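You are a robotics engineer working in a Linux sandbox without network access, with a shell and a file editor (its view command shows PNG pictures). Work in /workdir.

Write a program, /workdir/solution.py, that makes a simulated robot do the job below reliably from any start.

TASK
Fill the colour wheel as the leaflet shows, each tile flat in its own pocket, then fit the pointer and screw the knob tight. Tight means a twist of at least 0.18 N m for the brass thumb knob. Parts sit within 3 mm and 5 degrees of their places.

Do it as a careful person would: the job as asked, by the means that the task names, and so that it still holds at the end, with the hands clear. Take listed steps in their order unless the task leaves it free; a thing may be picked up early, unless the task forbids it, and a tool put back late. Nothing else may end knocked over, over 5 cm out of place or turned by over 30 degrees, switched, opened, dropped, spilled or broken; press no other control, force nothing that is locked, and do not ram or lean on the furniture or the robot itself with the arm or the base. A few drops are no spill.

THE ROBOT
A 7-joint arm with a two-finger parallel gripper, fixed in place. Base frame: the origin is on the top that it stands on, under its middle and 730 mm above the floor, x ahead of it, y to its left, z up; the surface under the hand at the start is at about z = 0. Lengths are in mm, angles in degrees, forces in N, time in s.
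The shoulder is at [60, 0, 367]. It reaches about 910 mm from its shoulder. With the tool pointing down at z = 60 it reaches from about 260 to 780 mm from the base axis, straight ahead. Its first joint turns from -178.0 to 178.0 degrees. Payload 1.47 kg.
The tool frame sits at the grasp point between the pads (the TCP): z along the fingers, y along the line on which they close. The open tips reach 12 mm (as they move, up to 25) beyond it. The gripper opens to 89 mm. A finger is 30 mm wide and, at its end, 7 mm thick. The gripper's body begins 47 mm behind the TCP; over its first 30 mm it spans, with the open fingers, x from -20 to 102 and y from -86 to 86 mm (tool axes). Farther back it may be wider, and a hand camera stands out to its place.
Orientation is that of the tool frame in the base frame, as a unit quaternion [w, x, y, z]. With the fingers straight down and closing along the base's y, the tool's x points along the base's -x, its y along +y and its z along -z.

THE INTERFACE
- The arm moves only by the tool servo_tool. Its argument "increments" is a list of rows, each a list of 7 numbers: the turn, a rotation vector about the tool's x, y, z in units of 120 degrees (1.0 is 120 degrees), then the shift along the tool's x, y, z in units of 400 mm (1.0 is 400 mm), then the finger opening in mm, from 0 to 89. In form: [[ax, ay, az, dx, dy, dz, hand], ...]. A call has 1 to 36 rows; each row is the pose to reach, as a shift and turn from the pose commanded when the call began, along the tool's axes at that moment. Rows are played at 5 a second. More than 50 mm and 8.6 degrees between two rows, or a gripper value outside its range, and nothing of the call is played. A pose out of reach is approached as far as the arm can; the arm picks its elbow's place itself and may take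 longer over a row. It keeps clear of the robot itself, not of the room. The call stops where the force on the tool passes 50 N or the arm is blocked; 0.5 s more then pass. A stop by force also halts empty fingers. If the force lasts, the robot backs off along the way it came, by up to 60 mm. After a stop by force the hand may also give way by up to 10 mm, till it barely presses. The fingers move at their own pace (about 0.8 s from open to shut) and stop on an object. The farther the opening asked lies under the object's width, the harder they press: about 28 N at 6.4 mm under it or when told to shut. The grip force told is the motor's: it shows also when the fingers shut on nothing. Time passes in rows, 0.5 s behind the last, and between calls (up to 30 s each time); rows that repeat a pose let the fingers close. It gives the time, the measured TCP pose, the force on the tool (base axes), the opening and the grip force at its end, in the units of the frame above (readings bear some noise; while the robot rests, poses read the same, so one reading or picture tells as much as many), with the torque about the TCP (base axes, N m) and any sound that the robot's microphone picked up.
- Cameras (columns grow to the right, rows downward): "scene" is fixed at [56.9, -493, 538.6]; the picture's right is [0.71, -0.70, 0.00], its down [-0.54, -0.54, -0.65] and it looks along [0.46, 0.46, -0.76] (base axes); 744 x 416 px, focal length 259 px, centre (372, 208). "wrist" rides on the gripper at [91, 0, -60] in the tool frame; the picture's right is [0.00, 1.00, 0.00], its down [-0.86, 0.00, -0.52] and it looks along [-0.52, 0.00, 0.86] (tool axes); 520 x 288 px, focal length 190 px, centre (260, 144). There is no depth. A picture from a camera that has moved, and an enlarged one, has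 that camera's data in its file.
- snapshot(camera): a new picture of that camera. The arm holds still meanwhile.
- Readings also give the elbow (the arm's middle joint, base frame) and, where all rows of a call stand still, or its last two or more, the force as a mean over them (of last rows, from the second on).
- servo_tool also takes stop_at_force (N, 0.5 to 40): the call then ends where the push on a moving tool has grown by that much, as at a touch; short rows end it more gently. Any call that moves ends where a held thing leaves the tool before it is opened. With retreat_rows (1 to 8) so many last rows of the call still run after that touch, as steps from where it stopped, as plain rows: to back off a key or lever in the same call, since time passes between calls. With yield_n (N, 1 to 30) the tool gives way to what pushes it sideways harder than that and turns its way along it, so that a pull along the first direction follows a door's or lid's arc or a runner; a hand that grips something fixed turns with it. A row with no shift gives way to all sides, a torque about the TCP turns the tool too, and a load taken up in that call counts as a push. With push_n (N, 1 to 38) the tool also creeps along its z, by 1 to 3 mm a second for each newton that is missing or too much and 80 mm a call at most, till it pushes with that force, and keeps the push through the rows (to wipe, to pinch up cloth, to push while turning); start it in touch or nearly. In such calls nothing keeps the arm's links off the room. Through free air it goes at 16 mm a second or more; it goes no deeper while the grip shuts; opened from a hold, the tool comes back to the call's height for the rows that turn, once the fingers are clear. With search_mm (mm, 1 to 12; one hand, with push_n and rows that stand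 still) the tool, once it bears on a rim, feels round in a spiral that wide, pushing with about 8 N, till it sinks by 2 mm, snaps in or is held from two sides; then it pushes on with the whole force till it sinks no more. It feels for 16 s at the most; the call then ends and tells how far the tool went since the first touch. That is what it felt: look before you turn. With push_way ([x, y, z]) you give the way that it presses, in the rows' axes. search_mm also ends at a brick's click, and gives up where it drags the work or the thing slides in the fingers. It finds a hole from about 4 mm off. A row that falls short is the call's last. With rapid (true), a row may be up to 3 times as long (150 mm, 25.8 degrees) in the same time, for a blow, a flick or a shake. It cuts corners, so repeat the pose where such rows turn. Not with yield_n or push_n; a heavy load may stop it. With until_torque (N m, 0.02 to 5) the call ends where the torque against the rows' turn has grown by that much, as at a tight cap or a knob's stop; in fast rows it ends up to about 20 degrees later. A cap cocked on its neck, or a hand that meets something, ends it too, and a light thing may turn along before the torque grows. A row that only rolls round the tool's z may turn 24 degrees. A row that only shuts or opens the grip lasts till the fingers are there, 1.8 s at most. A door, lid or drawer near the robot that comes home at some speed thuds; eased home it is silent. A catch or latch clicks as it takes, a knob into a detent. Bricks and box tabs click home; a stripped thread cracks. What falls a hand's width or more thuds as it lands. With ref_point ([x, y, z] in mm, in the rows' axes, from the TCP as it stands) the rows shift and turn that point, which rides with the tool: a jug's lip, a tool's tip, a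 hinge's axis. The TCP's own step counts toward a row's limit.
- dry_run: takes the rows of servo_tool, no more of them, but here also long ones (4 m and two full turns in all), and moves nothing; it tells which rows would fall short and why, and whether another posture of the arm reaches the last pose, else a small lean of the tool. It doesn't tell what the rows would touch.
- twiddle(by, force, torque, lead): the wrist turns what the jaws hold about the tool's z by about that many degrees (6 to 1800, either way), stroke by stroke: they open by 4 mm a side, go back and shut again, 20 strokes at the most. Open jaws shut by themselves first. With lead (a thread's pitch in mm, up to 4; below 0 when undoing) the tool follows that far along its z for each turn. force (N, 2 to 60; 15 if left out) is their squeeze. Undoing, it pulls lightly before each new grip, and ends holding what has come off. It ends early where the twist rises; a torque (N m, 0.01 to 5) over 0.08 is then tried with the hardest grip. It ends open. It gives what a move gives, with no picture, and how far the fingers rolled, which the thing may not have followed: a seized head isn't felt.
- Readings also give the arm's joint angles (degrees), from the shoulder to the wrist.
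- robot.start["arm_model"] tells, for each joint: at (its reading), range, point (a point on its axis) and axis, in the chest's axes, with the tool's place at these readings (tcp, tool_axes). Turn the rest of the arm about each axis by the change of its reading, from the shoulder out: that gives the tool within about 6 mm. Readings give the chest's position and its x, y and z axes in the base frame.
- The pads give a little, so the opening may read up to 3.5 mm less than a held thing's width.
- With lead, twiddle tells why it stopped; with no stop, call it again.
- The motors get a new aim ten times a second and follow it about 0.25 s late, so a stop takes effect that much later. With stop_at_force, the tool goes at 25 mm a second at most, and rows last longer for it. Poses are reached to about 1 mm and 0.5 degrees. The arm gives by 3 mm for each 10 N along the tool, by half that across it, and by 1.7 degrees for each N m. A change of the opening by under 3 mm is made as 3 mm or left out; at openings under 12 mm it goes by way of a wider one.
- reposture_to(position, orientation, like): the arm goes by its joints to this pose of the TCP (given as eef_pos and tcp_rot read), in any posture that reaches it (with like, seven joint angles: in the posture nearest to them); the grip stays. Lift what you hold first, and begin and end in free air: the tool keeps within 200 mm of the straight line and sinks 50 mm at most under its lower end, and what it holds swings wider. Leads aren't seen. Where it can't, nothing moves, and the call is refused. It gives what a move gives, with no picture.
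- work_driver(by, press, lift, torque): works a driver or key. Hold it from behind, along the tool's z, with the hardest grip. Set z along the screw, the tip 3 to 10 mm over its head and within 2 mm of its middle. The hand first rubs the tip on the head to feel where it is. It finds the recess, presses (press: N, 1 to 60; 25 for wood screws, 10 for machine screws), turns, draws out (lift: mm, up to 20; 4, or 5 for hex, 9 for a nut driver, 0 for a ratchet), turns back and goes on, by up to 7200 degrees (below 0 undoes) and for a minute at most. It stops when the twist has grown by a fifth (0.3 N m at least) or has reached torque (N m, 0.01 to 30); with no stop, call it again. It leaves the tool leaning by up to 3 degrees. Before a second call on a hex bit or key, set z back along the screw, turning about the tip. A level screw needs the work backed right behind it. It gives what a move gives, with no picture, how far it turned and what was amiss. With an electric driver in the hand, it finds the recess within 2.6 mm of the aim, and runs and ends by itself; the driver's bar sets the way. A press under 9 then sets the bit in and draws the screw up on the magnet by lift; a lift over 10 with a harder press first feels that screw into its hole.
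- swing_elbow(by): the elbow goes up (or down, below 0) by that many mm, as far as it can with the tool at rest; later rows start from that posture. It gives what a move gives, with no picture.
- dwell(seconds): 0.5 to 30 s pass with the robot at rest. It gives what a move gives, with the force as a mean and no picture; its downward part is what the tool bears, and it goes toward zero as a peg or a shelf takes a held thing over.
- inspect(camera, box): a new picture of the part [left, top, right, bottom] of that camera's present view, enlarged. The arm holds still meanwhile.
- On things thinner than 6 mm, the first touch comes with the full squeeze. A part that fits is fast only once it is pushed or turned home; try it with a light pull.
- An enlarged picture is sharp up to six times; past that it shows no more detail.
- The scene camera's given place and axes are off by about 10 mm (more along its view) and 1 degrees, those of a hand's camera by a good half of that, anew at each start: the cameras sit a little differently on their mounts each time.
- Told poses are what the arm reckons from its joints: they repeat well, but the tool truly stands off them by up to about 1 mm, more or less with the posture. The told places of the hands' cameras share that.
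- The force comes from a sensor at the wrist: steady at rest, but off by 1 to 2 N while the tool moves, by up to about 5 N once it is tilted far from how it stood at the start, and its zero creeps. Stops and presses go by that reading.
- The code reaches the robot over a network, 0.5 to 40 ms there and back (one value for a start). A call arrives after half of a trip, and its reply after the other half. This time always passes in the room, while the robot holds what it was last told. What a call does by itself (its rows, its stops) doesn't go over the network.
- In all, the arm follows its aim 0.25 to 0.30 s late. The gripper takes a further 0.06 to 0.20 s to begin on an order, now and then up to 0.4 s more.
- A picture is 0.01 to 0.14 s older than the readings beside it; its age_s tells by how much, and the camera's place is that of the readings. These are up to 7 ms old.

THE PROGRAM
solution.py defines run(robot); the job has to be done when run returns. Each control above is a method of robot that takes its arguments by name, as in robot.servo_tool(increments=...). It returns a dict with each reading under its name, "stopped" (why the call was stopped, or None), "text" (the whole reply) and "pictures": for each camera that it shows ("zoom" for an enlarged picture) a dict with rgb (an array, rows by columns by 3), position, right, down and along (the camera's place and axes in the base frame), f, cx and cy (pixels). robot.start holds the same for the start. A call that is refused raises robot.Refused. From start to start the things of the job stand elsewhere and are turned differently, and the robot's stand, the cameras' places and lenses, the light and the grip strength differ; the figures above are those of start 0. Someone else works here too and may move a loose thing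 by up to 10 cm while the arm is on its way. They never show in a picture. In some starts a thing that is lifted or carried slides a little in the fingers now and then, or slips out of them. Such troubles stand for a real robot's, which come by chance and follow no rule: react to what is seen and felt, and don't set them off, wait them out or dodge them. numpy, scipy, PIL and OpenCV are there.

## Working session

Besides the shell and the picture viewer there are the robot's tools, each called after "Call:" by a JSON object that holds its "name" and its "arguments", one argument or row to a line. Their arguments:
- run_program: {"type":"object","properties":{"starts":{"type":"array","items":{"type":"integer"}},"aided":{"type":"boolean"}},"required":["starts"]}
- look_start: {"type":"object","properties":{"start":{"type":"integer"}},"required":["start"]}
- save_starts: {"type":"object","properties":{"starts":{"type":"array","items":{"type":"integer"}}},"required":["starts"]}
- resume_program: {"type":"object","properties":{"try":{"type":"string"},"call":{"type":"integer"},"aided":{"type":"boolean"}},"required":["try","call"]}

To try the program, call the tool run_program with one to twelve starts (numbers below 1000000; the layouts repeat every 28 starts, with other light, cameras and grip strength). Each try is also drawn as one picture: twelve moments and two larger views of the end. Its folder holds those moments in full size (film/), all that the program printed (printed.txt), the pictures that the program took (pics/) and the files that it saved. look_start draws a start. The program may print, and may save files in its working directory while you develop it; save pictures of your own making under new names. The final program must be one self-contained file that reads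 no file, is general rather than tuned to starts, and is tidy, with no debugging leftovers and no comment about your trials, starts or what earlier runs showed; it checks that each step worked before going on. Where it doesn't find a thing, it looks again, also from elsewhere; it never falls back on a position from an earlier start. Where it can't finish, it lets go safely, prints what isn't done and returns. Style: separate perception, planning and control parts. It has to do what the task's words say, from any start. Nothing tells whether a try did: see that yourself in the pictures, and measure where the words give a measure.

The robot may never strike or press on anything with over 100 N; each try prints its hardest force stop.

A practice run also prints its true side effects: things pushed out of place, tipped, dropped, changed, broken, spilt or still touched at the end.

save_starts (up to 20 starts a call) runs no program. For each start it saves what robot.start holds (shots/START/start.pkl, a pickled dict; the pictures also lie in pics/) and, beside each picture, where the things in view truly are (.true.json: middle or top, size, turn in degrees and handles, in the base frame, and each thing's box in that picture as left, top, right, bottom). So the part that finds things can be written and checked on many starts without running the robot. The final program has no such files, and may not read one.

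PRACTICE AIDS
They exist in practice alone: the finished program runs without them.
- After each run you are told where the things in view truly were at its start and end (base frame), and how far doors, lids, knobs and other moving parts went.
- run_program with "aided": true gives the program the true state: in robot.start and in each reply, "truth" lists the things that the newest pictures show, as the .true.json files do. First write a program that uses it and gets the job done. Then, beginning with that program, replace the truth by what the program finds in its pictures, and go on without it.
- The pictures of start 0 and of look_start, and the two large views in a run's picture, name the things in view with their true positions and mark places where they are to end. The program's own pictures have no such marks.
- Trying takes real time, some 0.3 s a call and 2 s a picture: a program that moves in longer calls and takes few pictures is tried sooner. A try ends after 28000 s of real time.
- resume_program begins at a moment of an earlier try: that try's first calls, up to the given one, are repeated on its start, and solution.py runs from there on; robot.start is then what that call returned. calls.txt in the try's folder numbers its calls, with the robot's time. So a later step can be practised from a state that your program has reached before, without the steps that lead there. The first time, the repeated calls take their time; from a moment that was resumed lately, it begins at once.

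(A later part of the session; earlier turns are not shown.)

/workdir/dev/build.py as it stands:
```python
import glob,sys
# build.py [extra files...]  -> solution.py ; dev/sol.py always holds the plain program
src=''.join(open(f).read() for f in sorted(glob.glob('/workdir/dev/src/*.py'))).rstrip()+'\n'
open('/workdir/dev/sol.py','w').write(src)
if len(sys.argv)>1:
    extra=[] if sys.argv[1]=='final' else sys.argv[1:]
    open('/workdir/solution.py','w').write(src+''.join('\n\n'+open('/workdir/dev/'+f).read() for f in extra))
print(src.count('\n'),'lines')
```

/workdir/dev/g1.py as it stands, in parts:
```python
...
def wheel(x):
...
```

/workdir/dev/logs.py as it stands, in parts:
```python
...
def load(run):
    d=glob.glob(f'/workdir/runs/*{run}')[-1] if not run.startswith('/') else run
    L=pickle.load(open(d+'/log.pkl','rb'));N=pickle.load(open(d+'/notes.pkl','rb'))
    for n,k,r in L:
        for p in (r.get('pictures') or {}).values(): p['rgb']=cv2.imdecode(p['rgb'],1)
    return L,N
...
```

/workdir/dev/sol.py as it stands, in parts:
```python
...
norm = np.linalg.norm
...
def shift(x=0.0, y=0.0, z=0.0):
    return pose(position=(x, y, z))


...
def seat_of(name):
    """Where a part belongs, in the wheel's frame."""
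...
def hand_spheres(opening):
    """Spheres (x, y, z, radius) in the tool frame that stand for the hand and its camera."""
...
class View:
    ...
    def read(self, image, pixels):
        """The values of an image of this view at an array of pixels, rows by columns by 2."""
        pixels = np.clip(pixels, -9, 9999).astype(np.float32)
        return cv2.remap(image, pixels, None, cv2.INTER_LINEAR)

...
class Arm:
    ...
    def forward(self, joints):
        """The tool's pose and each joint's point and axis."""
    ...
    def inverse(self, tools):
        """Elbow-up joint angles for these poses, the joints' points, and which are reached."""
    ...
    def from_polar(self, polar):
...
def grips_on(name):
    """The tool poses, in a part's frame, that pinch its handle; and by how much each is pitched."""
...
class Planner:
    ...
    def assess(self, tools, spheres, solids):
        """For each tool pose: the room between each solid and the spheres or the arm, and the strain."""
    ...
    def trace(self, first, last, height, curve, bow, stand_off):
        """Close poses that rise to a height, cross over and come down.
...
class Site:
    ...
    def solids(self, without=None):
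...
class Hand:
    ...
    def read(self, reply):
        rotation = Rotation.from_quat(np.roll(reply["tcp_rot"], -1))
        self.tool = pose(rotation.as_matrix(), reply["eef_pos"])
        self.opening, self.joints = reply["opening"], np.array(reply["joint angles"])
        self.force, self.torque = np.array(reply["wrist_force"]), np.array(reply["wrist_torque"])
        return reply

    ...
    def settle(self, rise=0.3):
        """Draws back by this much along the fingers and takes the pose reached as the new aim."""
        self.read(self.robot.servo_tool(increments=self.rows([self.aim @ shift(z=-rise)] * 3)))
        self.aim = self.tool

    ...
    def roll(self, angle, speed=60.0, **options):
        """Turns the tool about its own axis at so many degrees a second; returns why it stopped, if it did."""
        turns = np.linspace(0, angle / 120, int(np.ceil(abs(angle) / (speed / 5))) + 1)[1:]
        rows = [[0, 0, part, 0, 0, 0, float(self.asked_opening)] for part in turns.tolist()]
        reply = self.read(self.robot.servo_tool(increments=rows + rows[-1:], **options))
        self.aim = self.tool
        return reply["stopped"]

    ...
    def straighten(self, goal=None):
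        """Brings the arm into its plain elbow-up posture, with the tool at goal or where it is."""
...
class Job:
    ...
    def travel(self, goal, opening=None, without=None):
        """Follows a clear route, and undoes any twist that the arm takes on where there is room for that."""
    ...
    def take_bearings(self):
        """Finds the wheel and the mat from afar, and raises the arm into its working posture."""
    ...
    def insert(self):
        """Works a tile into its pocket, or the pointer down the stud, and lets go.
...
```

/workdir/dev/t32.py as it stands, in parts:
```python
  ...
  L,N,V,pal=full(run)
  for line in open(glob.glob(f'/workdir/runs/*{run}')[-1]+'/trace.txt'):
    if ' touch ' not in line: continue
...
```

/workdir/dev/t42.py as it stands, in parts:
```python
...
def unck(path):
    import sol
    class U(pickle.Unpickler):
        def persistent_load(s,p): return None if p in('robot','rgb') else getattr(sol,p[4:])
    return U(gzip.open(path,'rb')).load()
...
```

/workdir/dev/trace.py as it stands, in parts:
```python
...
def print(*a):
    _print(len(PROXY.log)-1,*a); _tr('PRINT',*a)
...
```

View /workdir/dev/a.png

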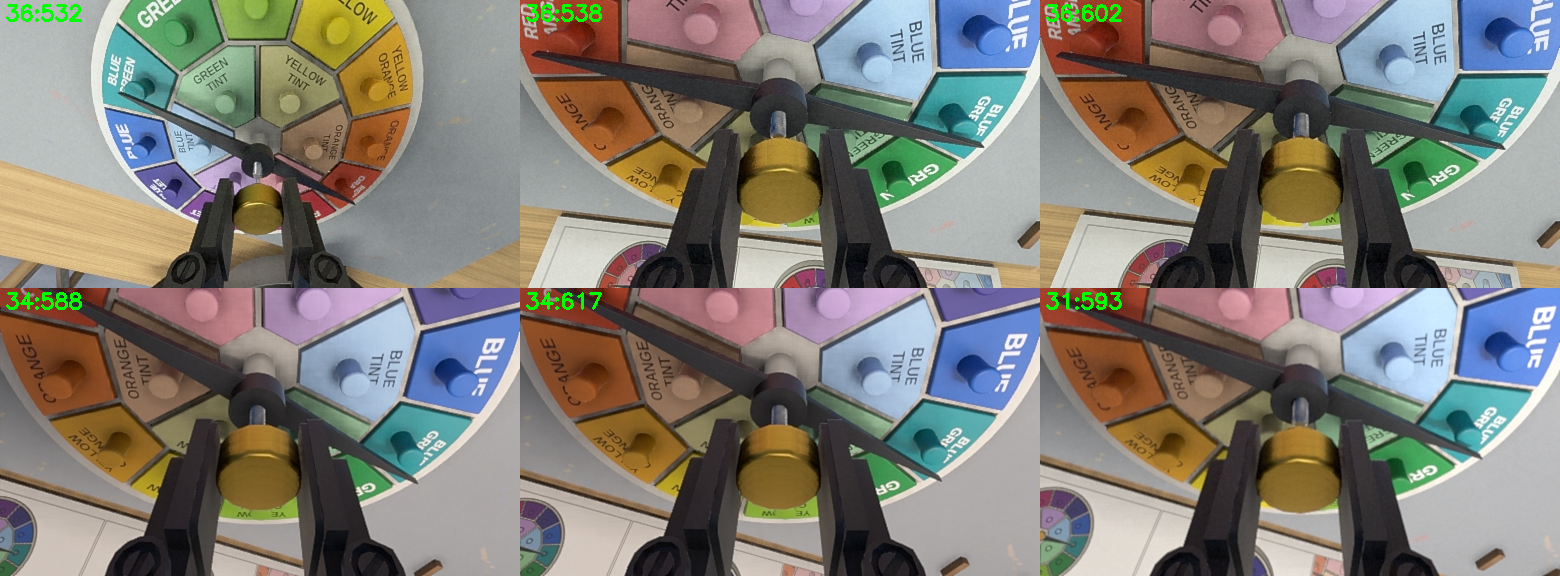

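```bash
cd /workdir/dev; cat > t45.py <<'E'
import sys,pickle,glob,re,numpy as np
sys.path.insert(0,'.');from sol import *
np.set_printoptions(precision=1,suppress=True)
rows=[]
for d in sorted(glob.glob(f'/workdir/runs/{sys.argv[1]}_start*')):
    N=[n for n in pickle.load(open(d+'/notes.pkl','rb')) if n['kind']=='wheel' and n['share']>0.7]
    T=[l.split() for l in open(d+'/trace.txt')]
    out=[]
    for i,l in enumerate(T):
        if l[2]=='touch':
            c=int(l[0]);s=' '.join(l);v=np.array(s[s.index('[')+1:s.index(']')].split(),float)
            sank=[float(m[3]) for m in T[i+1:i+3] if m[2]=='search'];dt=[int(m[1][1:])-int(l[1][1:]) for m in T[i+1:i+3] if m[2]=='search']
            a=[n for n in N if n['call']<=c][-1]['pose'];b=[n for n in N if n['call']>c]
            if b: 
                m=norm(b[0]['pose'][:2,3]-a[:2,3]);rows.append((l[3],v[2],sank[0] if sank else np.nan,dt[0] if dt else 0,m))
                out.append(f"{v[2]:.1f}"+(f"/{sank[0]:.1f}/{dt[0]}s" if sank else '')+(f"[{m:.0f}]" if m>1.8 else ''))
    print(d[-7:],' '.join(out))
E
python t45.py 022; cat > t46.py <<'E'
from t42 import *
job=unck(glob.glob('/workdir/runs/022_start29/ck_*_knob.pkl')[0]);site=job.site
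g,p=grips_on('knob');g=g[p==0][::6];seat=site.wheel@seat_of('knob');print(site.wheel[:2,3])
for h in (0,40,70):
    T=shift(z=h)@seat@g;j,pts,ok=job.arm.inverse(T);r,s=job.planner.assess(T,hand_spheres(38),site.solids('knob'));print(h,j[[0,3]],ok,r.min(1),r.argmin(1),s)
print(job.arm.limits)
E
python t46.py
```

```text
start28 -0.7 3.8/6.4/19s 0.8 3.6/5.7/19s[4] 4.1/7.7/18s[6] 0.4 4.2/6.2/18s[8] 0.0 0.5 0.0 0.3 1.0 0.8 0.5 0.1 0.9 1.0 1.0 0.2
start29 4.5/4.3/4s 4.0/5.1/19s[9] -0.5 -0.6 0.8 3.3/5.1/18s 3.1/2.8/12s[5] 3.5/4.5/19s[2] -0.4 -0.1 -0.4 5.0/6.9/18s[7] 1.0 1.1 0.3 0.7 0.2 0.6 -0.2
start31 4.9/7.1/19s[6] 3.1/5.6/19s[2] 3.8/6.2/19s[8] 4.3/6.1/16s[10] 0.2 0.8 3.5/5.9/18s[4] 0.3 2.5/5.8/18s 1.0 2.0/5.3/18s -0.0 0.8 5.6/7.7/19s 0.6 0.8 0.9 0.8 23.3/25.7/20s[4] 9.9/9.4/16s[10]
start34 0.4 3.8/5.6/14s[10] 0.1 2.9/5.2/18s 3.0/4.1/19s[3] 0.4 -0.2 -0.1 0.8 -0.0 5.2/3.9/4s -0.5 0.6 5.7/8.3/14s[8] 0.7 2.5/1.0/18s -0.5 0.9 23.4/28.7/20s
start36 4.0/5.8/19s 0.2 -0.5 3.4/6.1/19s 3.7/6.1/18s[9] -0.1 3.5/1.7/7s 3.8/4.8/14s[5] -0.5 0.1 -0.2 -0.6 1.1 1.7 9.3/11.4/19s[4] 0.7 0.9 4.7/6.6/19s[3] -0.9
start40 4.0/6.2/15s[5] 3.4/4.7/18s 3.2/6.1/18s 3.9/4.0/4s 0.9 -0.3 3.7/5.4/7s 1.2 2.5/6.6/19s 0.4 0.9
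start48 2.7/4.9/19s 4.1/6.6/18s[2] -0.1 0.6 -0.3 0.1 5.3/4.3/4s -0.4 0.1 -0.3 -0.2 -0.6 2.9/1.0/18s 0.3 0.8 2.2/4.5/18s 0.5 0.8 0.8
start52 2.5/4.6/18s 3.4/7.7/18s 0.4 0.1 -0.2 4.4/5.8/18s 4.4/5.3/14s[2] -0.4 0.1 0.2 5.7/7.4/18s[7]
[291.63  47.49]
0 [[  11.56  -10.18   -0.01  175.72    0.02   14.47   11.75]
 [  11.54  -10.2    -0.01  175.73    0.02   14.47 -168.27]] [ True  True  True  True  True  True] [-12.69 -12.75 -12.78 -12.76 -12.71 -12.67] [3 3 3 3 3 3] [ 7.68  8.43  9.64 39.97 20.95  8.87]
40 [[  11.55  -24.08   -0.    175.46    0.01   28.62   11.76]
 [  11.53  -24.1    -0.01  175.48    0.     28.63 -168.26]] [ True  True  True  True  True  True] [-24.43 -24.48 -24.51 -24.49 -24.44 -24.41] [3 3 3 3 3 3] [ 7.16  7.91  9.13 39.45 20.44  8.35]
70 [[  11.55  -32.54   -0.    174.05    0.     38.5    11.76]
 [  11.53  -32.57   -0.01  174.07   -0.     38.51 -168.26]] [ True  True  True  True  True  True] [-15.02 -15.05 -15.07 -15.06 -15.03 -15.01] [3 3 3 3 3 3] [ 4.35  5.1   6.31 36.63 17.62  5.54]
[[-175.  175.]
 [-116.  118.]
 [-175.  175.]
 [  -3.  181.]
 [-175.  175.]
 [ -95.  178.]
 [-175.  175.]]
```

```bash
cd /workdir; cat > dev/x_post.py <<'E'
LIMIT_S=400
def run(robot):
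    job=Job(robot);hand=job.hand;arm=job.arm
    job.take_bearings()
    P=lambda *p: arm.from_polar(np.array([p],float))[0]
    def show(tag): print(tag,hand.joints.round().tolist(),hand.tool[:3,3].round(1).tolist(),'plain',arm.inverse(hand.tool[None])[0][0].round().tolist(),PROXY.log[-1][2].get('time_s'),PROXY.log[-1][2].get('stopped'))
    def swing(by=100):
        try: hand.read(robot.swing_elbow(by=by));show(' swing')
        except robot.Refused: pass
    def rep(j,dz=0):
        T=shift(z=dz)@arm.forward(np.array([j],float))[0][0]
        try: hand.read(robot.reposture_to(position=T[:3,3].tolist(),like=j,orientation=np.roll(Rotation.from_matrix(T[:3,:3]).as_quat(),1).tolist()))
        except robot.Refused: pass
        hand.aim=hand.tool;show('set')
    job.travel(P(11,330,200,0,0,0))
    for z in (70,106,146,176):
        o=[]
        for r in (190,205,220,235,250):
            t=robot.dry_run(increments=hand.rows([P(11,r,z,0,0,0)]))['text'];o.append(t[:14])
            if 'short' in t and r==190: print(t[:250])
        print(z,o)
    job.travel(P(-53,425,125,0,0,0));show('at')
    hand.roll(-150,speed=100);show('roll');swing()
    hand.roll(300);show('roll');swing();swing()
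    hand.roll(-150,speed=100);hand.settle();job.travel(P(11,260,146,0,0,0));show('near')
    hand.roll(-130,speed=100);show('roll');swing()
    hand.roll(260);show('roll');swing();swing()
    hand.roll(-130,speed=100);hand.settle();job.travel(P(-30,400,220,0,0,0));show('mid')
    rep([28.5, 27.0, -31.5, 140.4, 110.9, -20.7, -161.7],70);swing();hand.straighten();show(' straight')
    rep([-69.4, 39.8, 68.9, 137.4, 93.7, -63.1, -170],40);swing();hand.straighten();show(' straight')
    hand.straighten(P(-30,400,260,0,0,0));show('mid')
    rep([25.3, 30.8, -76.0, 135.3, 47.2, 35.7, 135.3],100)
    rep([68.8, 22.7, -126.9, 134.8, 20.5, 61.2, 73.2]);swing();hand.straighten();show(' straight')
E
python dev/build.py trace.py x_post.py logshim.py
```

```text
1945 lines
```

Call:
{"name": "run_program", "arguments": {
  "starts": [1]
}}

```text
start 1: the program ran to its end; ended at 82 s after 54 calls; force stops 0; side effects: none; picture: runs/023_start1/film.png
truly, at the start (base frame, mm): colour wheel base middle [310.0, 55.0, 51.0], turned -90.0 degrees; yellow tile middle [177.0, 361.0, 25.0], turned -162.0 degrees; yellow orange tile middle [355.0, -236.0, 25.0], turned -97.0 degrees; orange tile middle [90.0, 410.0, 13.0], turned 134.0 degrees; red orange tile middle [355.0, 440.0, 25.0], turned -90.0 degrees; red tile middle [271.0, 250.0, 25.0], turned -88.0 degrees; red violet tile middle [428.0, -177.0, 25.0], turned -173.0 degrees; violet tile middle [122.0, 254.0, 21.0], turned -47.0 degrees; blue violet tile middle [355.0, 533.0, 13.0], turned -9.0 degrees; blue tile middle [271.0, 347.0, 25.0], turned -76.0 degrees; blue green tile middle [458.0, -316.0, 25.0], turned 82.0 degrees; green tile middle [188.0, -331.0, 25.0], turned -99.0 degrees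; yellow green tile middle [283.0, -398.0, 21.0], turned -115.0 degrees; yellow tint tile middle [267.0, -235.0, 25.0], turned -103.0 degrees; orange tint tile middle [350.0, 250.0, 25.0], turned -103.0 degrees; red tint tile middle [184.0, -235.0, 25.0], turned -90.0 degrees
truly, at the end (base frame, mm): colour wheel base middle [310.0, 55.0, 51.0], turned -90.0 degrees; yellow tile middle [177.0, 361.0, 25.0], turned -162.0 degrees; yellow orange tile middle [355.0, -236.0, 25.0], turned -97.0 degrees; orange tile middle [90.0, 410.0, 13.0], turned 134.0 degrees; red orange tile middle [355.0, 440.0, 25.0], turned -90.0 degrees; red tile middle [271.0, 250.0, 25.0], turned -88.0 degrees; red violet tile middle [428.0, -177.0, 25.0], turned -173.0 degrees; violet tile middle [122.0, 254.0, 21.0], turned -47.0 degrees; blue violet tile middle [355.0, 533.0, 13.0], turned -9.0 degrees; blue tile middle [271.0, 347.0, 25.0], turned -76.0 degrees; blue green tile middle [458.0, -316.0, 25.0], turned 82.0 degrees; green tile middle [188.0, -331.0, 25.0], turned -99.0 degrees; yellow green tile middle [283.0, -398.0, 21.0], turned -115.0 degrees; yellow tint tile middle [267.0, -235.0, 25.0], turned -103.0 degrees; orange tint tile middle [350.0, 250.0, 25.0], turned -103.0 degrees; red tint tile middle [184.0, -235.0, 25.0], turned -90.0 degrees
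 -1.0] [315.4, 49.6, 146.1] plain [11.0, -18.0, -0.0, 171.0, 0.0, 27.0, -0.0] 33.0 None
36 roll [31.0, -20.0, -25.0, 170.0, -17.0, 28.0, -118.0] [315.7, 49.5, 146.4] plain [11.0, -18.0, -0.0, 171.0, 0.0, 27.0, -130.0] 35.2 None
37  swing [31.0, -20.0, -25.0, 170.0, -17.0, 28.0, -118.0] [315.6, 49.5, 146.4] plain [11.0, -18.0, -0.0, 171.0, 0.0, 27.0, -130.0] 36.1 None
38 roll [-11.0, -20.0, 28.0, 171.0, 20.0, 28.0, 117.0] [315.2, 49.5, 145.6] plain [11.0, -18.0, -0.0, 171.0, 0.0, 27.0, 130.0] 41.2 None
39  swing [-11.0, -20.0, 28.0, 171.0, 20.0, 28.0, 117.0] [315.3, 49.6, 145.6] plain [11.0, -18.0, -0.0, 171.0, 0.0, 27.0, 130.0] 42.1 None
40  swing [-11.0, -20.0, 28.0, 171.0, 20.0, 28.0, 117.0] [315.3, 49.6, 145.7] plain [11.0, -18.0, -0.0, 171.0, 0.0, 27.0, 130.0] 43.0 None
43 mid [-15.0, -4.0, -15.0, 141.0, -2.0, 43.0, 1.0] [405.7, -199.2, 220.7] plain [-30.0, -4.0, 0.0, 141.0, 0.0, 43.0, -0.0] 49.2 None
44 set [-26.0, 13.0, 24.0, 138.0, 112.0, -41.0, -175.0] [395.9, -208.6, 208.3] plain [-25.0, -9.0, -0.0, 154.0, -67.0, 28.0, -15.0] 54.1 None
45  swing [-26.0, 13.0, 24.0, 138.0, 112.0, -41.0, -175.0] [396.0, -208.7, 208.5] plain [-25.0, -9.0, -0.0, 154.0, -67.0, 28.0, -15.0] 55.0 None
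46  straight [-29.0, -9.0, 4.0, 155.0, -67.0, 28.0, -15.0] [395.4, -209.0, 208.4] plain [-25.0, -9.0, -0.0, 155.0, -67.0, 28.0, -15.0] 59.4 None
47 set [-79.0, 48.0, 83.0, 136.0, 94.0, -76.0, -175.0] [398.2, -207.5, 211.1] plain [-26.0, -9.0, 0.0, 153.0, -53.0, 28.0, -31.0] 64.5 None
48  swing [-78.0, 48.0, 83.0, 136.0, 94.0, -76.0, -175.0] [398.2, -207.6, 211.1] plain [-26.0, -9.0, 0.0, 153.0, -53.0, 28.0, -31.0] 65.4 None
49  straight [-29.0, -9.0, 3.0, 153.0, -53.0, 28.0, -31.0] [398.5, -207.3, 211.3] plain [-26.0, -9.0, 0.0, 153.0, -53.0, 28.0, -30.0] 70.3 None
50 mid [-28.0, -8.0, -2.0, 138.0, -1.0, 50.0, 1.0] [406.5, -199.3, 259.9] plain [-30.0, -8.0, -0.0, 138.0, -0.0, 51.0, 1.0] 72.1 None
51 set [45.0, 28.0, -102.0, 131.0, 33.0, 49.0, 144.0] [338.7, -368.4, 283.1] plain [-51.0, -5.0, -0.0, 133.0, -5.0, 42.0, 172.0] 75.7 None
52 set [71.0, 22.0, -129.0, 135.0, 19.0, 61.0, 74.0] [290.1, -314.9, 299.0] plain [-54.0, -13.0, -0.0, 135.0, -0.0, 58.0, 90.0] 77.8 None
53  swing [80.0, 18.0, -137.0, 135.0, 14.0, 60.0, 78.0] [290.0, -314.9, 299.2] plain [-54.0, -13.0, -0.0, 136.0, -0.0, 58.0, 90.0] 78.8 None
54  straight [-52.0, -13.0, -1.0, 136.0, -1.0, 58.0, 90.0] [289.8, -315.1, 298.8] plain [-54.0, -13.0, -0.0, 136.0, -0.0, 58.0, 90.0] 82.4 None
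54 calls 55 real 68 cpu 3
```

```bash
cd /workdir/dev; wc -l src/*; cat src/00_head.py src/10_geometry.py src/20_kit.py
```

```text
   21 src/00_head.py
  111 src/10_geometry.py
  140 src/20_kit.py
  176 src/30_perception.py
  151 src/32_wheel.py
  211 src/34_parts.py
   83 src/36_close.py
  340 src/40_planning.py
   57 src/45_site.py
  140 src/50_control.py
  515 src/60_job.py
 1945 total
"""Fill the colour wheel as its leaflet shows, fit the pointer and screw the knob tight.

The file has six parts: geometry helpers, the shapes of the kit and of the hand, perception,
planning, control, and the job that ties them together. Lengths are in mm, angles in degrees,
forces in N. A pose is a 4 x 4 matrix, given in the base frame unless its name says otherwise.
"""

import copy
import itertools
from dataclasses import dataclass, replace

import cv2
import numpy as np
from scipy.optimize import linear_sum_assignment
from scipy.spatial.transform import Rotation


class Setback(Exception):
    """A step did not work out; the job looks again and repeats it."""


# ======================================================================================
# Geometry
# ======================================================================================

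UP = np.array([0.0, 0.0, 1.0])
inv = np.linalg.inv
norm = np.linalg.norm


def pose(rotation=np.eye(3), position=(0, 0, 0)):
    matrix = np.eye(4)
    matrix[:3, :3], matrix[:3, 3] = rotation, position
    return matrix


def shift(x=0.0, y=0.0, z=0.0):
    return pose(position=(x, y, z))


def turn(x=0.0, y=0.0, z=0.0):
    """The rotation by the rotation vector (x, y, z)."""
    return pose(cv2.Rodrigues(np.radians([x, y, z]))[0])


def nudge(step):
    """The pose made of a shift, step[:3], and a rotation vector, step[3:]."""
    return shift(*step[:3]) @ turn(*step[3:6])


def difference(start, end):
    """The step for which start @ nudge(step) is end."""
    relative = inv(start) @ end
    return np.r_[relative[:3, 3], Rotation.from_matrix(relative[:3, :3]).as_rotvec(degrees=True)]


def apart(first, second):
    """The distance and the angle between two poses."""
    step = difference(first, second)
    return norm(step[:3]), norm(step[3:])


def apply(matrix, points):
    return np.asarray(points) @ matrix[:3, :3].T + matrix[:3, 3]


def unit(vectors):
    return vectors / np.maximum(norm(vectors, axis=-1, keepdims=True), 1e-9)


def wrap(angle):
    return (angle + 180.0) % 360.0 - 180.0


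def bearing(vector):
    return np.degrees(np.arctan2(vector[1], vector[0]))


def angle_between(first, second):
    return np.degrees(np.arccos(np.clip(np.sum(unit(first) * unit(second), axis=-1), -1, 1)))


def tilt_of(matrix):
    return angle_between(matrix[:3, 2], UP)


def laid_flat(matrix, height):
    """The level pose at this height that has the same place and heading."""
    return shift(*matrix[:2, 3], height) @ turn(z=bearing(matrix[:, 0]))


def ring(radius, z=0.0, count=24, first=0.0, last=None):
    """Points on a circle round the z axis, or on its arc from the bearing first to last."""
    end = first + 360.0 if last is None else last
    angles = np.radians(np.linspace(first, end, count, endpoint=last is not None))
    return np.c_[radius * np.cos(angles), radius * np.sin(angles), np.full(count, float(z))]


def box_corners(xs, ys, zs):
    return np.array(list(itertools.product(xs, ys, zs)), float)


def sample_edges(starts, ends, spacing):
    """Evenly spaced points on straight edges, and the direction of the edge at each."""
    lengths = norm(ends - starts, axis=1)
    reached = np.cumsum(lengths)
    places = np.arange(spacing / 2, reached[-1], spacing)
    index = np.searchsorted(reached, places)
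    directions = unit(ends - starts)[index]
    return ends[index] - directions * (reached[index] - places)[:, None], directions


def sample_outline(corners, spacing):
    return sample_edges(corners, np.roll(corners, -1, axis=0), spacing)


def solve(residuals, start, spread, tolerance, rounds=6):
    """Robust Gauss-Newton fit of parameters that are expected within spread of zero."""
    values, spread = np.array(start, float), np.asarray(spread, float)
    for _ in range(rounds):
        errors = residuals(values)
        slopes = np.array([(residuals(values + 0.01 * axis) - errors) / 0.01
                           for axis in np.eye(len(values))])
        weights = 1 / (tolerance ** 2 + errors ** 2) / max(1.0, len(errors) / 40)
        step = np.linalg.solve((slopes * weights) @ slopes.T + np.diag(spread ** -2),
                               -(slopes * weights) @ errors - values / spread ** 2)
        values += step
        if np.abs(step).max() < 0.01:
            break
    return values


# ======================================================================================
# Shapes of the kit and of the hand
# ======================================================================================

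MAT_TOP = 12.0
MAT_SIZE = (880.0, 350.0)
LEAFLET_SIZE, LEAFLET_LEAN, LEAFLET_FOOT = (420.0, 297.0), 60.0, 7.0

# The wheel's frame lies under its middle, with x towards the yellow dot.
WHEEL_RADIUS, RIM_INSIDE = 135.0, 127.0
POCKET_FLOOR, WALL_TOP, HALF_WALL = 22.0, 28.0, 1.2
RING_APOTHEM, HUB_APOTHEM, DOT_CIRCLE = 76.6, 19.6, 101.0
PILLAR_RADIUS, PILLAR_TOP, STUD_RADIUS, STUD_TOP = 8.0, 53.0, 3.0, 77.0

# A tile's frame lies under its peg, with x pointing away from the wheel's middle.
TILE_PLAY, TILE_THICKNESS, PEG_RADIUS, PEG_TOP = 1.0, 8.0, 7.0, 25.0
HUE_PEG_CIRCLE, TINT_PEG_CIRCLE = 95.5, 45.0

# The frames of the pointer and the knob lie under their bores.
HUB_RADIUS, HUB_HEIGHT, BLADE_LENGTH, BLADE_THICKNESS = 12.0, 12.0, 100.0, 4.0
KNOB_RADIUS, KNOB_HEIGHT, STEM_RADIUS, STEM_HEIGHT = 13.8, 19.0, 7.3, 5.0
THREAD_PITCH, THREAD_LENGTH = 1.1, 6.5

# The hues run clockwise from the yellow dot; each tint lies inside its hue.
HUES = ("yellow", "yellow orange", "orange", "red orange", "red", "red violet",
        "violet", "blue violet", "blue", "blue green", "green", "yellow green")
# The tiles in the leaflet's order, with their colours in light that shows the mat as grey 120.
TILE_COLOURS = {
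    "blue": (66, 94, 165), "red": (161, 51, 51), "yellow": (214, 195, 42),
    "green": (45, 94, 53), "violet": (103, 52, 126), "orange": (210, 113, 49),
    "red violet": (138, 43, 89), "red orange": (182, 73, 50), "yellow orange": (172, 121, 30),
    "yellow green": (95, 127, 34), "blue green": (35, 104, 107), "blue violet": (69, 65, 110),
    "blue tint": (125, 148, 180), "red tint": (162, 109, 117), "yellow tint": (189, 176, 120),
    "green tint": (115, 158, 122), "violet tint": (152, 125, 172), "orange tint": (183, 144, 105),
}
PARTS = (*TILE_COLOURS, "pointer", "knob")


def is_tint(name):
    return name.endswith(" tint")


def pocket_turn(name):
    return turn(z=-30.0 * HUES.index(name.removesuffix(" tint")))


def pocket_outline(name, inset=0.0):
    """The corners of a pocket that lies on the wheel's x axis, anticlockwise, drawn in by inset."""
    gap = HALF_WALL + inset

    def on_wall(x, wall_bearing):
        angle = np.radians(wall_bearing)
        return x, x * np.tan(angle) - gap / np.cos(angle), 0.0

    if is_tint(name):
        outer = RING_APOTHEM - gap
        half = np.array([(outer, outer * np.tan(np.radians(15)), 0.0),
                         apply(turn(z=30), (outer, -gap, 0.0)), on_wall(HUB_APOTHEM + inset, 30)])
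    else:
        outer = RIM_INSIDE - inset
        span = 15 - np.degrees(np.arcsin(gap / outer))
        half = np.vstack([ring(outer, 0, 3, span / 5, span), on_wall(RING_APOTHEM + gap, 15)])
    return np.vstack([half[::-1] * (1, -1, 1), half])


def peg_circle(name):
    return TINT_PEG_CIRCLE if is_tint(name) else HUE_PEG_CIRCLE


def seat_of(name):
    """Where a part belongs, in the wheel's frame."""
    if name == "pointer":
        return shift(z=PILLAR_TOP) @ turn(z=90)
    if name == "knob":
        return shift(z=PILLAR_TOP + HUB_HEIGHT)
    return pocket_turn(name) @ shift(peg_circle(name), 0, POCKET_FLOOR)


@dataclass
class Handle:
    """Where the pads pinch a part, and how far above its seat it meets its pocket or the stud."""
    height: float
    width: float
    finger_room: float
    entry: float


def handle_of(name):
    if name == "pointer":
        return Handle(7.5, 2 * HUB_RADIUS, 6.0, STUD_TOP - PILLAR_TOP)
    if name == "knob":
        return Handle(12.0, 2 * KNOB_RADIUS, 8.0, STUD_TOP - PILLAR_TOP - HUB_HEIGHT)
    return Handle(21.0, 2 * PEG_RADIUS, 10.0, WALL_TOP - POCKET_FLOOR)


def prism(outline, bottom, top):
    return np.vstack([outline + (0, 0, bottom), outline + (0, 0, top)])


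def convex_pieces(name):
    """The corners of the convex pieces that make up a part, in its own frame."""
    if name == "pointer":
        half = np.array([(HUB_RADIUS, 6.5, 0), (90, 1.0, 0), (BLADE_LENGTH - 2, 0.3, 0)])
        blade = np.vstack([half * (x, y, 1) for x in (-1, 1) for y in (-1, 1)])
        return [prism(blade, 0, BLADE_THICKNESS), prism(ring(HUB_RADIUS), 0.3, HUB_HEIGHT - 0.3)]
    if name == "knob":
        head = [prism(ring(KNOB_RADIUS), STEM_HEIGHT + 1.5, KNOB_HEIGHT - 1.2),
                prism(ring(KNOB_RADIUS - 1.4), STEM_HEIGHT, KNOB_HEIGHT)]
        return [np.vstack(head), prism(ring(STEM_RADIUS), 0, STEM_HEIGHT)]
    plate = pocket_outline(name, TILE_PLAY) - (peg_circle(name), 0, 0)
    return [prism(plate, 0.3, TILE_THICKNESS - 0.3),
            prism(ring(PEG_RADIUS - 0.3, count=16), TILE_THICKNESS, PEG_TOP - 0.5)]


def finger_tip(opening):
    """How far the finger tips reach beyond the TCP; they swing on 55 mm links."""
    return 25.0 - 0.88 * (55.0 - np.sqrt(55.0 ** 2 - (opening / 2 - 7.0) ** 2))


def finger_boxes(opening):
    """Boxes in the tool frame that enclose what the hand camera sees of the fingers."""
    inner, tip = opening / 2, finger_tip(opening)
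    parts = (((-16, 16), (inner - 1.0, inner + 8.5), (tip - 16, tip + 1.5)),
             ((-16, 16), (inner - 1.0, inner + 14.5), (tip - 50, tip - 12)),
             ((-20, 20), (inner + 2.0, inner + 24.0), (tip - 60, tip - 33)),
             ((-20, 20), (inner + 2.0, inner + 45.0), (tip - 70, tip - 50)))
    return [box_corners(*part) * (1, side, 1) for part in parts for side in (-1, 1)]


def hand_spheres(opening):
    """Spheres (x, y, z, radius) in the tool frame that stand for the hand and its camera."""
    inner, tip = opening / 2, finger_tip(opening)
    half = [(x, inner + 3.5, tip - 3.5, 3.5) for x in (-12, 0, 12)]
    half += [(x, inner + 7, tip - back, 8) for x in (-8, 8) for back in (20, 33)]
    half += [(0, inner + 14, tip - 45, 19), (0, inner + 28, tip - 68, 20),
             (0, 25, -75, 32), (0, 22, -115, 40), (90, 12, -62, 18)]
    middle = [(55, 0, -66, 22), (-35, 0, -108, 30), (0, 0, -160, 50)]
    return np.vstack([half, np.array(half) * (1, -1, 1, 1), middle])
```

```bash
cd /workdir/dev; cat src/50_control.py
```

```text
# ======================================================================================
# Control
# ======================================================================================

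GIVE = 0.3                 # how far the arm gives for each newton along the tool


class Hand:
    """Moves the tool, works the fingers and takes pictures."""

    def __init__(self, robot, arm):
        self.robot, self.arm = robot, arm
        self.read(robot.start)
        self.aim, self.asked_opening = self.tool, self.opening
        self.lens = robot.start["pictures"]["wrist"]
        self.told_mount = inv(self.tool) @ camera_pose(self.lens)
        self.mount_error = np.eye(4)

    @property
    def mount(self):
        return self.told_mount @ self.mount_error

    @property
    def twist(self):
        """How far the upper arm or the forearm is rolled away from the plain posture."""
        plain = self.arm.inverse(self.tool[None])[0][0]
        return max(abs(self.joints - plain)[[2, 4]] * (1, 0.6))

    def read(self, reply):
        rotation = Rotation.from_quat(np.roll(reply["tcp_rot"], -1))
        self.tool = pose(rotation.as_matrix(), reply["eef_pos"])
        self.opening, self.joints = reply["opening"], np.array(reply["joint angles"])
        self.force, self.torque = np.array(reply["wrist_force"]), np.array(reply["wrist_torque"])
        return reply

    def rows(self, poses):
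        steps = [difference(self.aim, target) for target in poses]
        return [[*(step[3:] / 120).tolist(), *(step[:3] / 400).tolist(), float(self.asked_opening)]
                for step in steps]

    def play(self, poses, **options):
        """Plays the poses as rows, in as many calls as needed; returns why it stopped, if it did."""
        while poses:
            near = itertools.takewhile(lambda target: apart(self.aim, target)[1] < 160, poses[:36])
            count = len(list(near))
            reply = self.read(self.robot.servo_tool(increments=self.rows(poses[:count]), **options))
            self.aim, poses = poses[count - 1], poses[count:]
            distance, angle = apart(self.aim, self.tool)
            if reply["stopped"] or distance > 4 or angle > 2.5:
                self.aim = self.tool
                return reply["stopped"] or "fell short"
        self.aim = self.aim @ nudge(0.25 * difference(self.aim, self.tool))
        return None

    def follow(self, poses, opening=None):
        """Moves through free air and comes to rest."""
        self.asked_opening = self.asked_opening if opening is None else opening
        stopped = self.play(poses + poses[-1:])
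        if stopped:
            raise Setback(f"a move ended early: {stopped}")

    def move(self, goal, opening=None):
        self.follow(steps_between(self.aim, goal), opening)

    def feel(self, goal, speed=20.0, force=4.0):
        """Moves towards the goal at so many mm a second; returns whether something was touched."""
        return self.play(steps_between(self.aim, goal, longest=speed / 5), stop_at_force=force) is not None

    def set_opening(self, opening):
        self.asked_opening = opening
        self.play([self.aim] * 3)

    def settle(self, rise=0.3):
        """Draws back by this much along the fingers and takes the pose reached as the new aim."""
        self.read(self.robot.servo_tool(increments=self.rows([self.aim @ shift(z=-rise)] * 3)))
        self.aim = self.tool

    def withdraw(self, distance, opening=None):
        """Draws back along the fingers as far as the arm can."""
        self.asked_opening = self.asked_opening if opening is None else opening
        self.play(steps_between(self.aim, self.aim @ shift(z=-distance)))

    def search(self, radius, force=8.0):
        """Presses a load on an edge and feels round until it sinks; returns how far it sank."""
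        height = self.tool[2, 3]
        self.read(self.robot.servo_tool(increments=self.rows([self.aim] * 3), push_n=force, search_mm=radius))
        self.settle(GIVE * force)
        return height - self.tool[2, 3]

    def roll(self, angle, speed=60.0, **options):
        """Turns the tool about its own axis at so many degrees a second; returns why it stopped, if it did."""
        turns = np.linspace(0, angle / 120, int(np.ceil(abs(angle) / (speed / 5))) + 1)[1:]
        rows = [[0, 0, part, 0, 0, 0, float(self.asked_opening)] for part in turns.tolist()]
        reply = self.read(self.robot.servo_tool(increments=rows + rows[-1:], **options))
        self.aim = self.tool
        return reply["stopped"]

    def twiddle(self, angle, torque):
        """Turns a knob stroke by stroke until it resists with this torque; returns whether it does."""
        reply = self.read(self.robot.twiddle(by=angle, force=20, torque=torque, lead=THREAD_PITCH))
        self.asked_opening = self.opening
        self.settle()
        return "rose to the torque" in reply["text"]

    def weigh(self):
        """The upward force on the tool at rest."""
        return self.read(self.robot.dwell(seconds=0.5))["mean force"][2]

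    def straighten(self, goal=None):
        """Brings the arm into its plain elbow-up posture, with the tool at goal or where it is."""
        goal = self.tool if goal is None else goal
        joints = self.arm.inverse(goal[None])[0][0]
        try:
            reply = self.read(self.robot.reposture_to(
                position=goal[:3, 3].tolist(), like=joints.tolist(),
                orientation=np.roll(Rotation.from_matrix(goal[:3, :3]).as_quat(), 1).tolist()))
        except self.robot.Refused:
            return
        self.aim = self.tool if reply["stopped"] else goal

    def look(self, target=None, height=None):
        """A view from the hand camera, enlarged to show this many mm about the target if given."""
        if target is None:
            picture = self.robot.snapshot(camera="wrist")["pictures"]["wrist"]
        else:
            lens = self.lens
            size = np.array(lens["rgb"].shape[1::-1])
            local = apply(inv(self.tool @ self.mount), target)
            middle = lens["f"] * local[:2] / local[2] + (lens["cx"], lens["cy"])
            half = size / 2 * np.clip(lens["f"] * height / local[2] / size[1], 1 / 6, 1)
            middle = np.clip(middle, half, size - half)
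            box = np.round(np.r_[middle - half, middle + half]).astype(int).tolist()
            picture = self.robot.inspect(camera="wrist", box=box)["pictures"]["zoom"]
        return View(picture, self.tool @ self.mount, self.tool, self.opening)

    def look_from_scene(self):
        picture = self.robot.snapshot(camera="scene")["pictures"]["scene"]
        return View(picture, camera_pose(picture))
```

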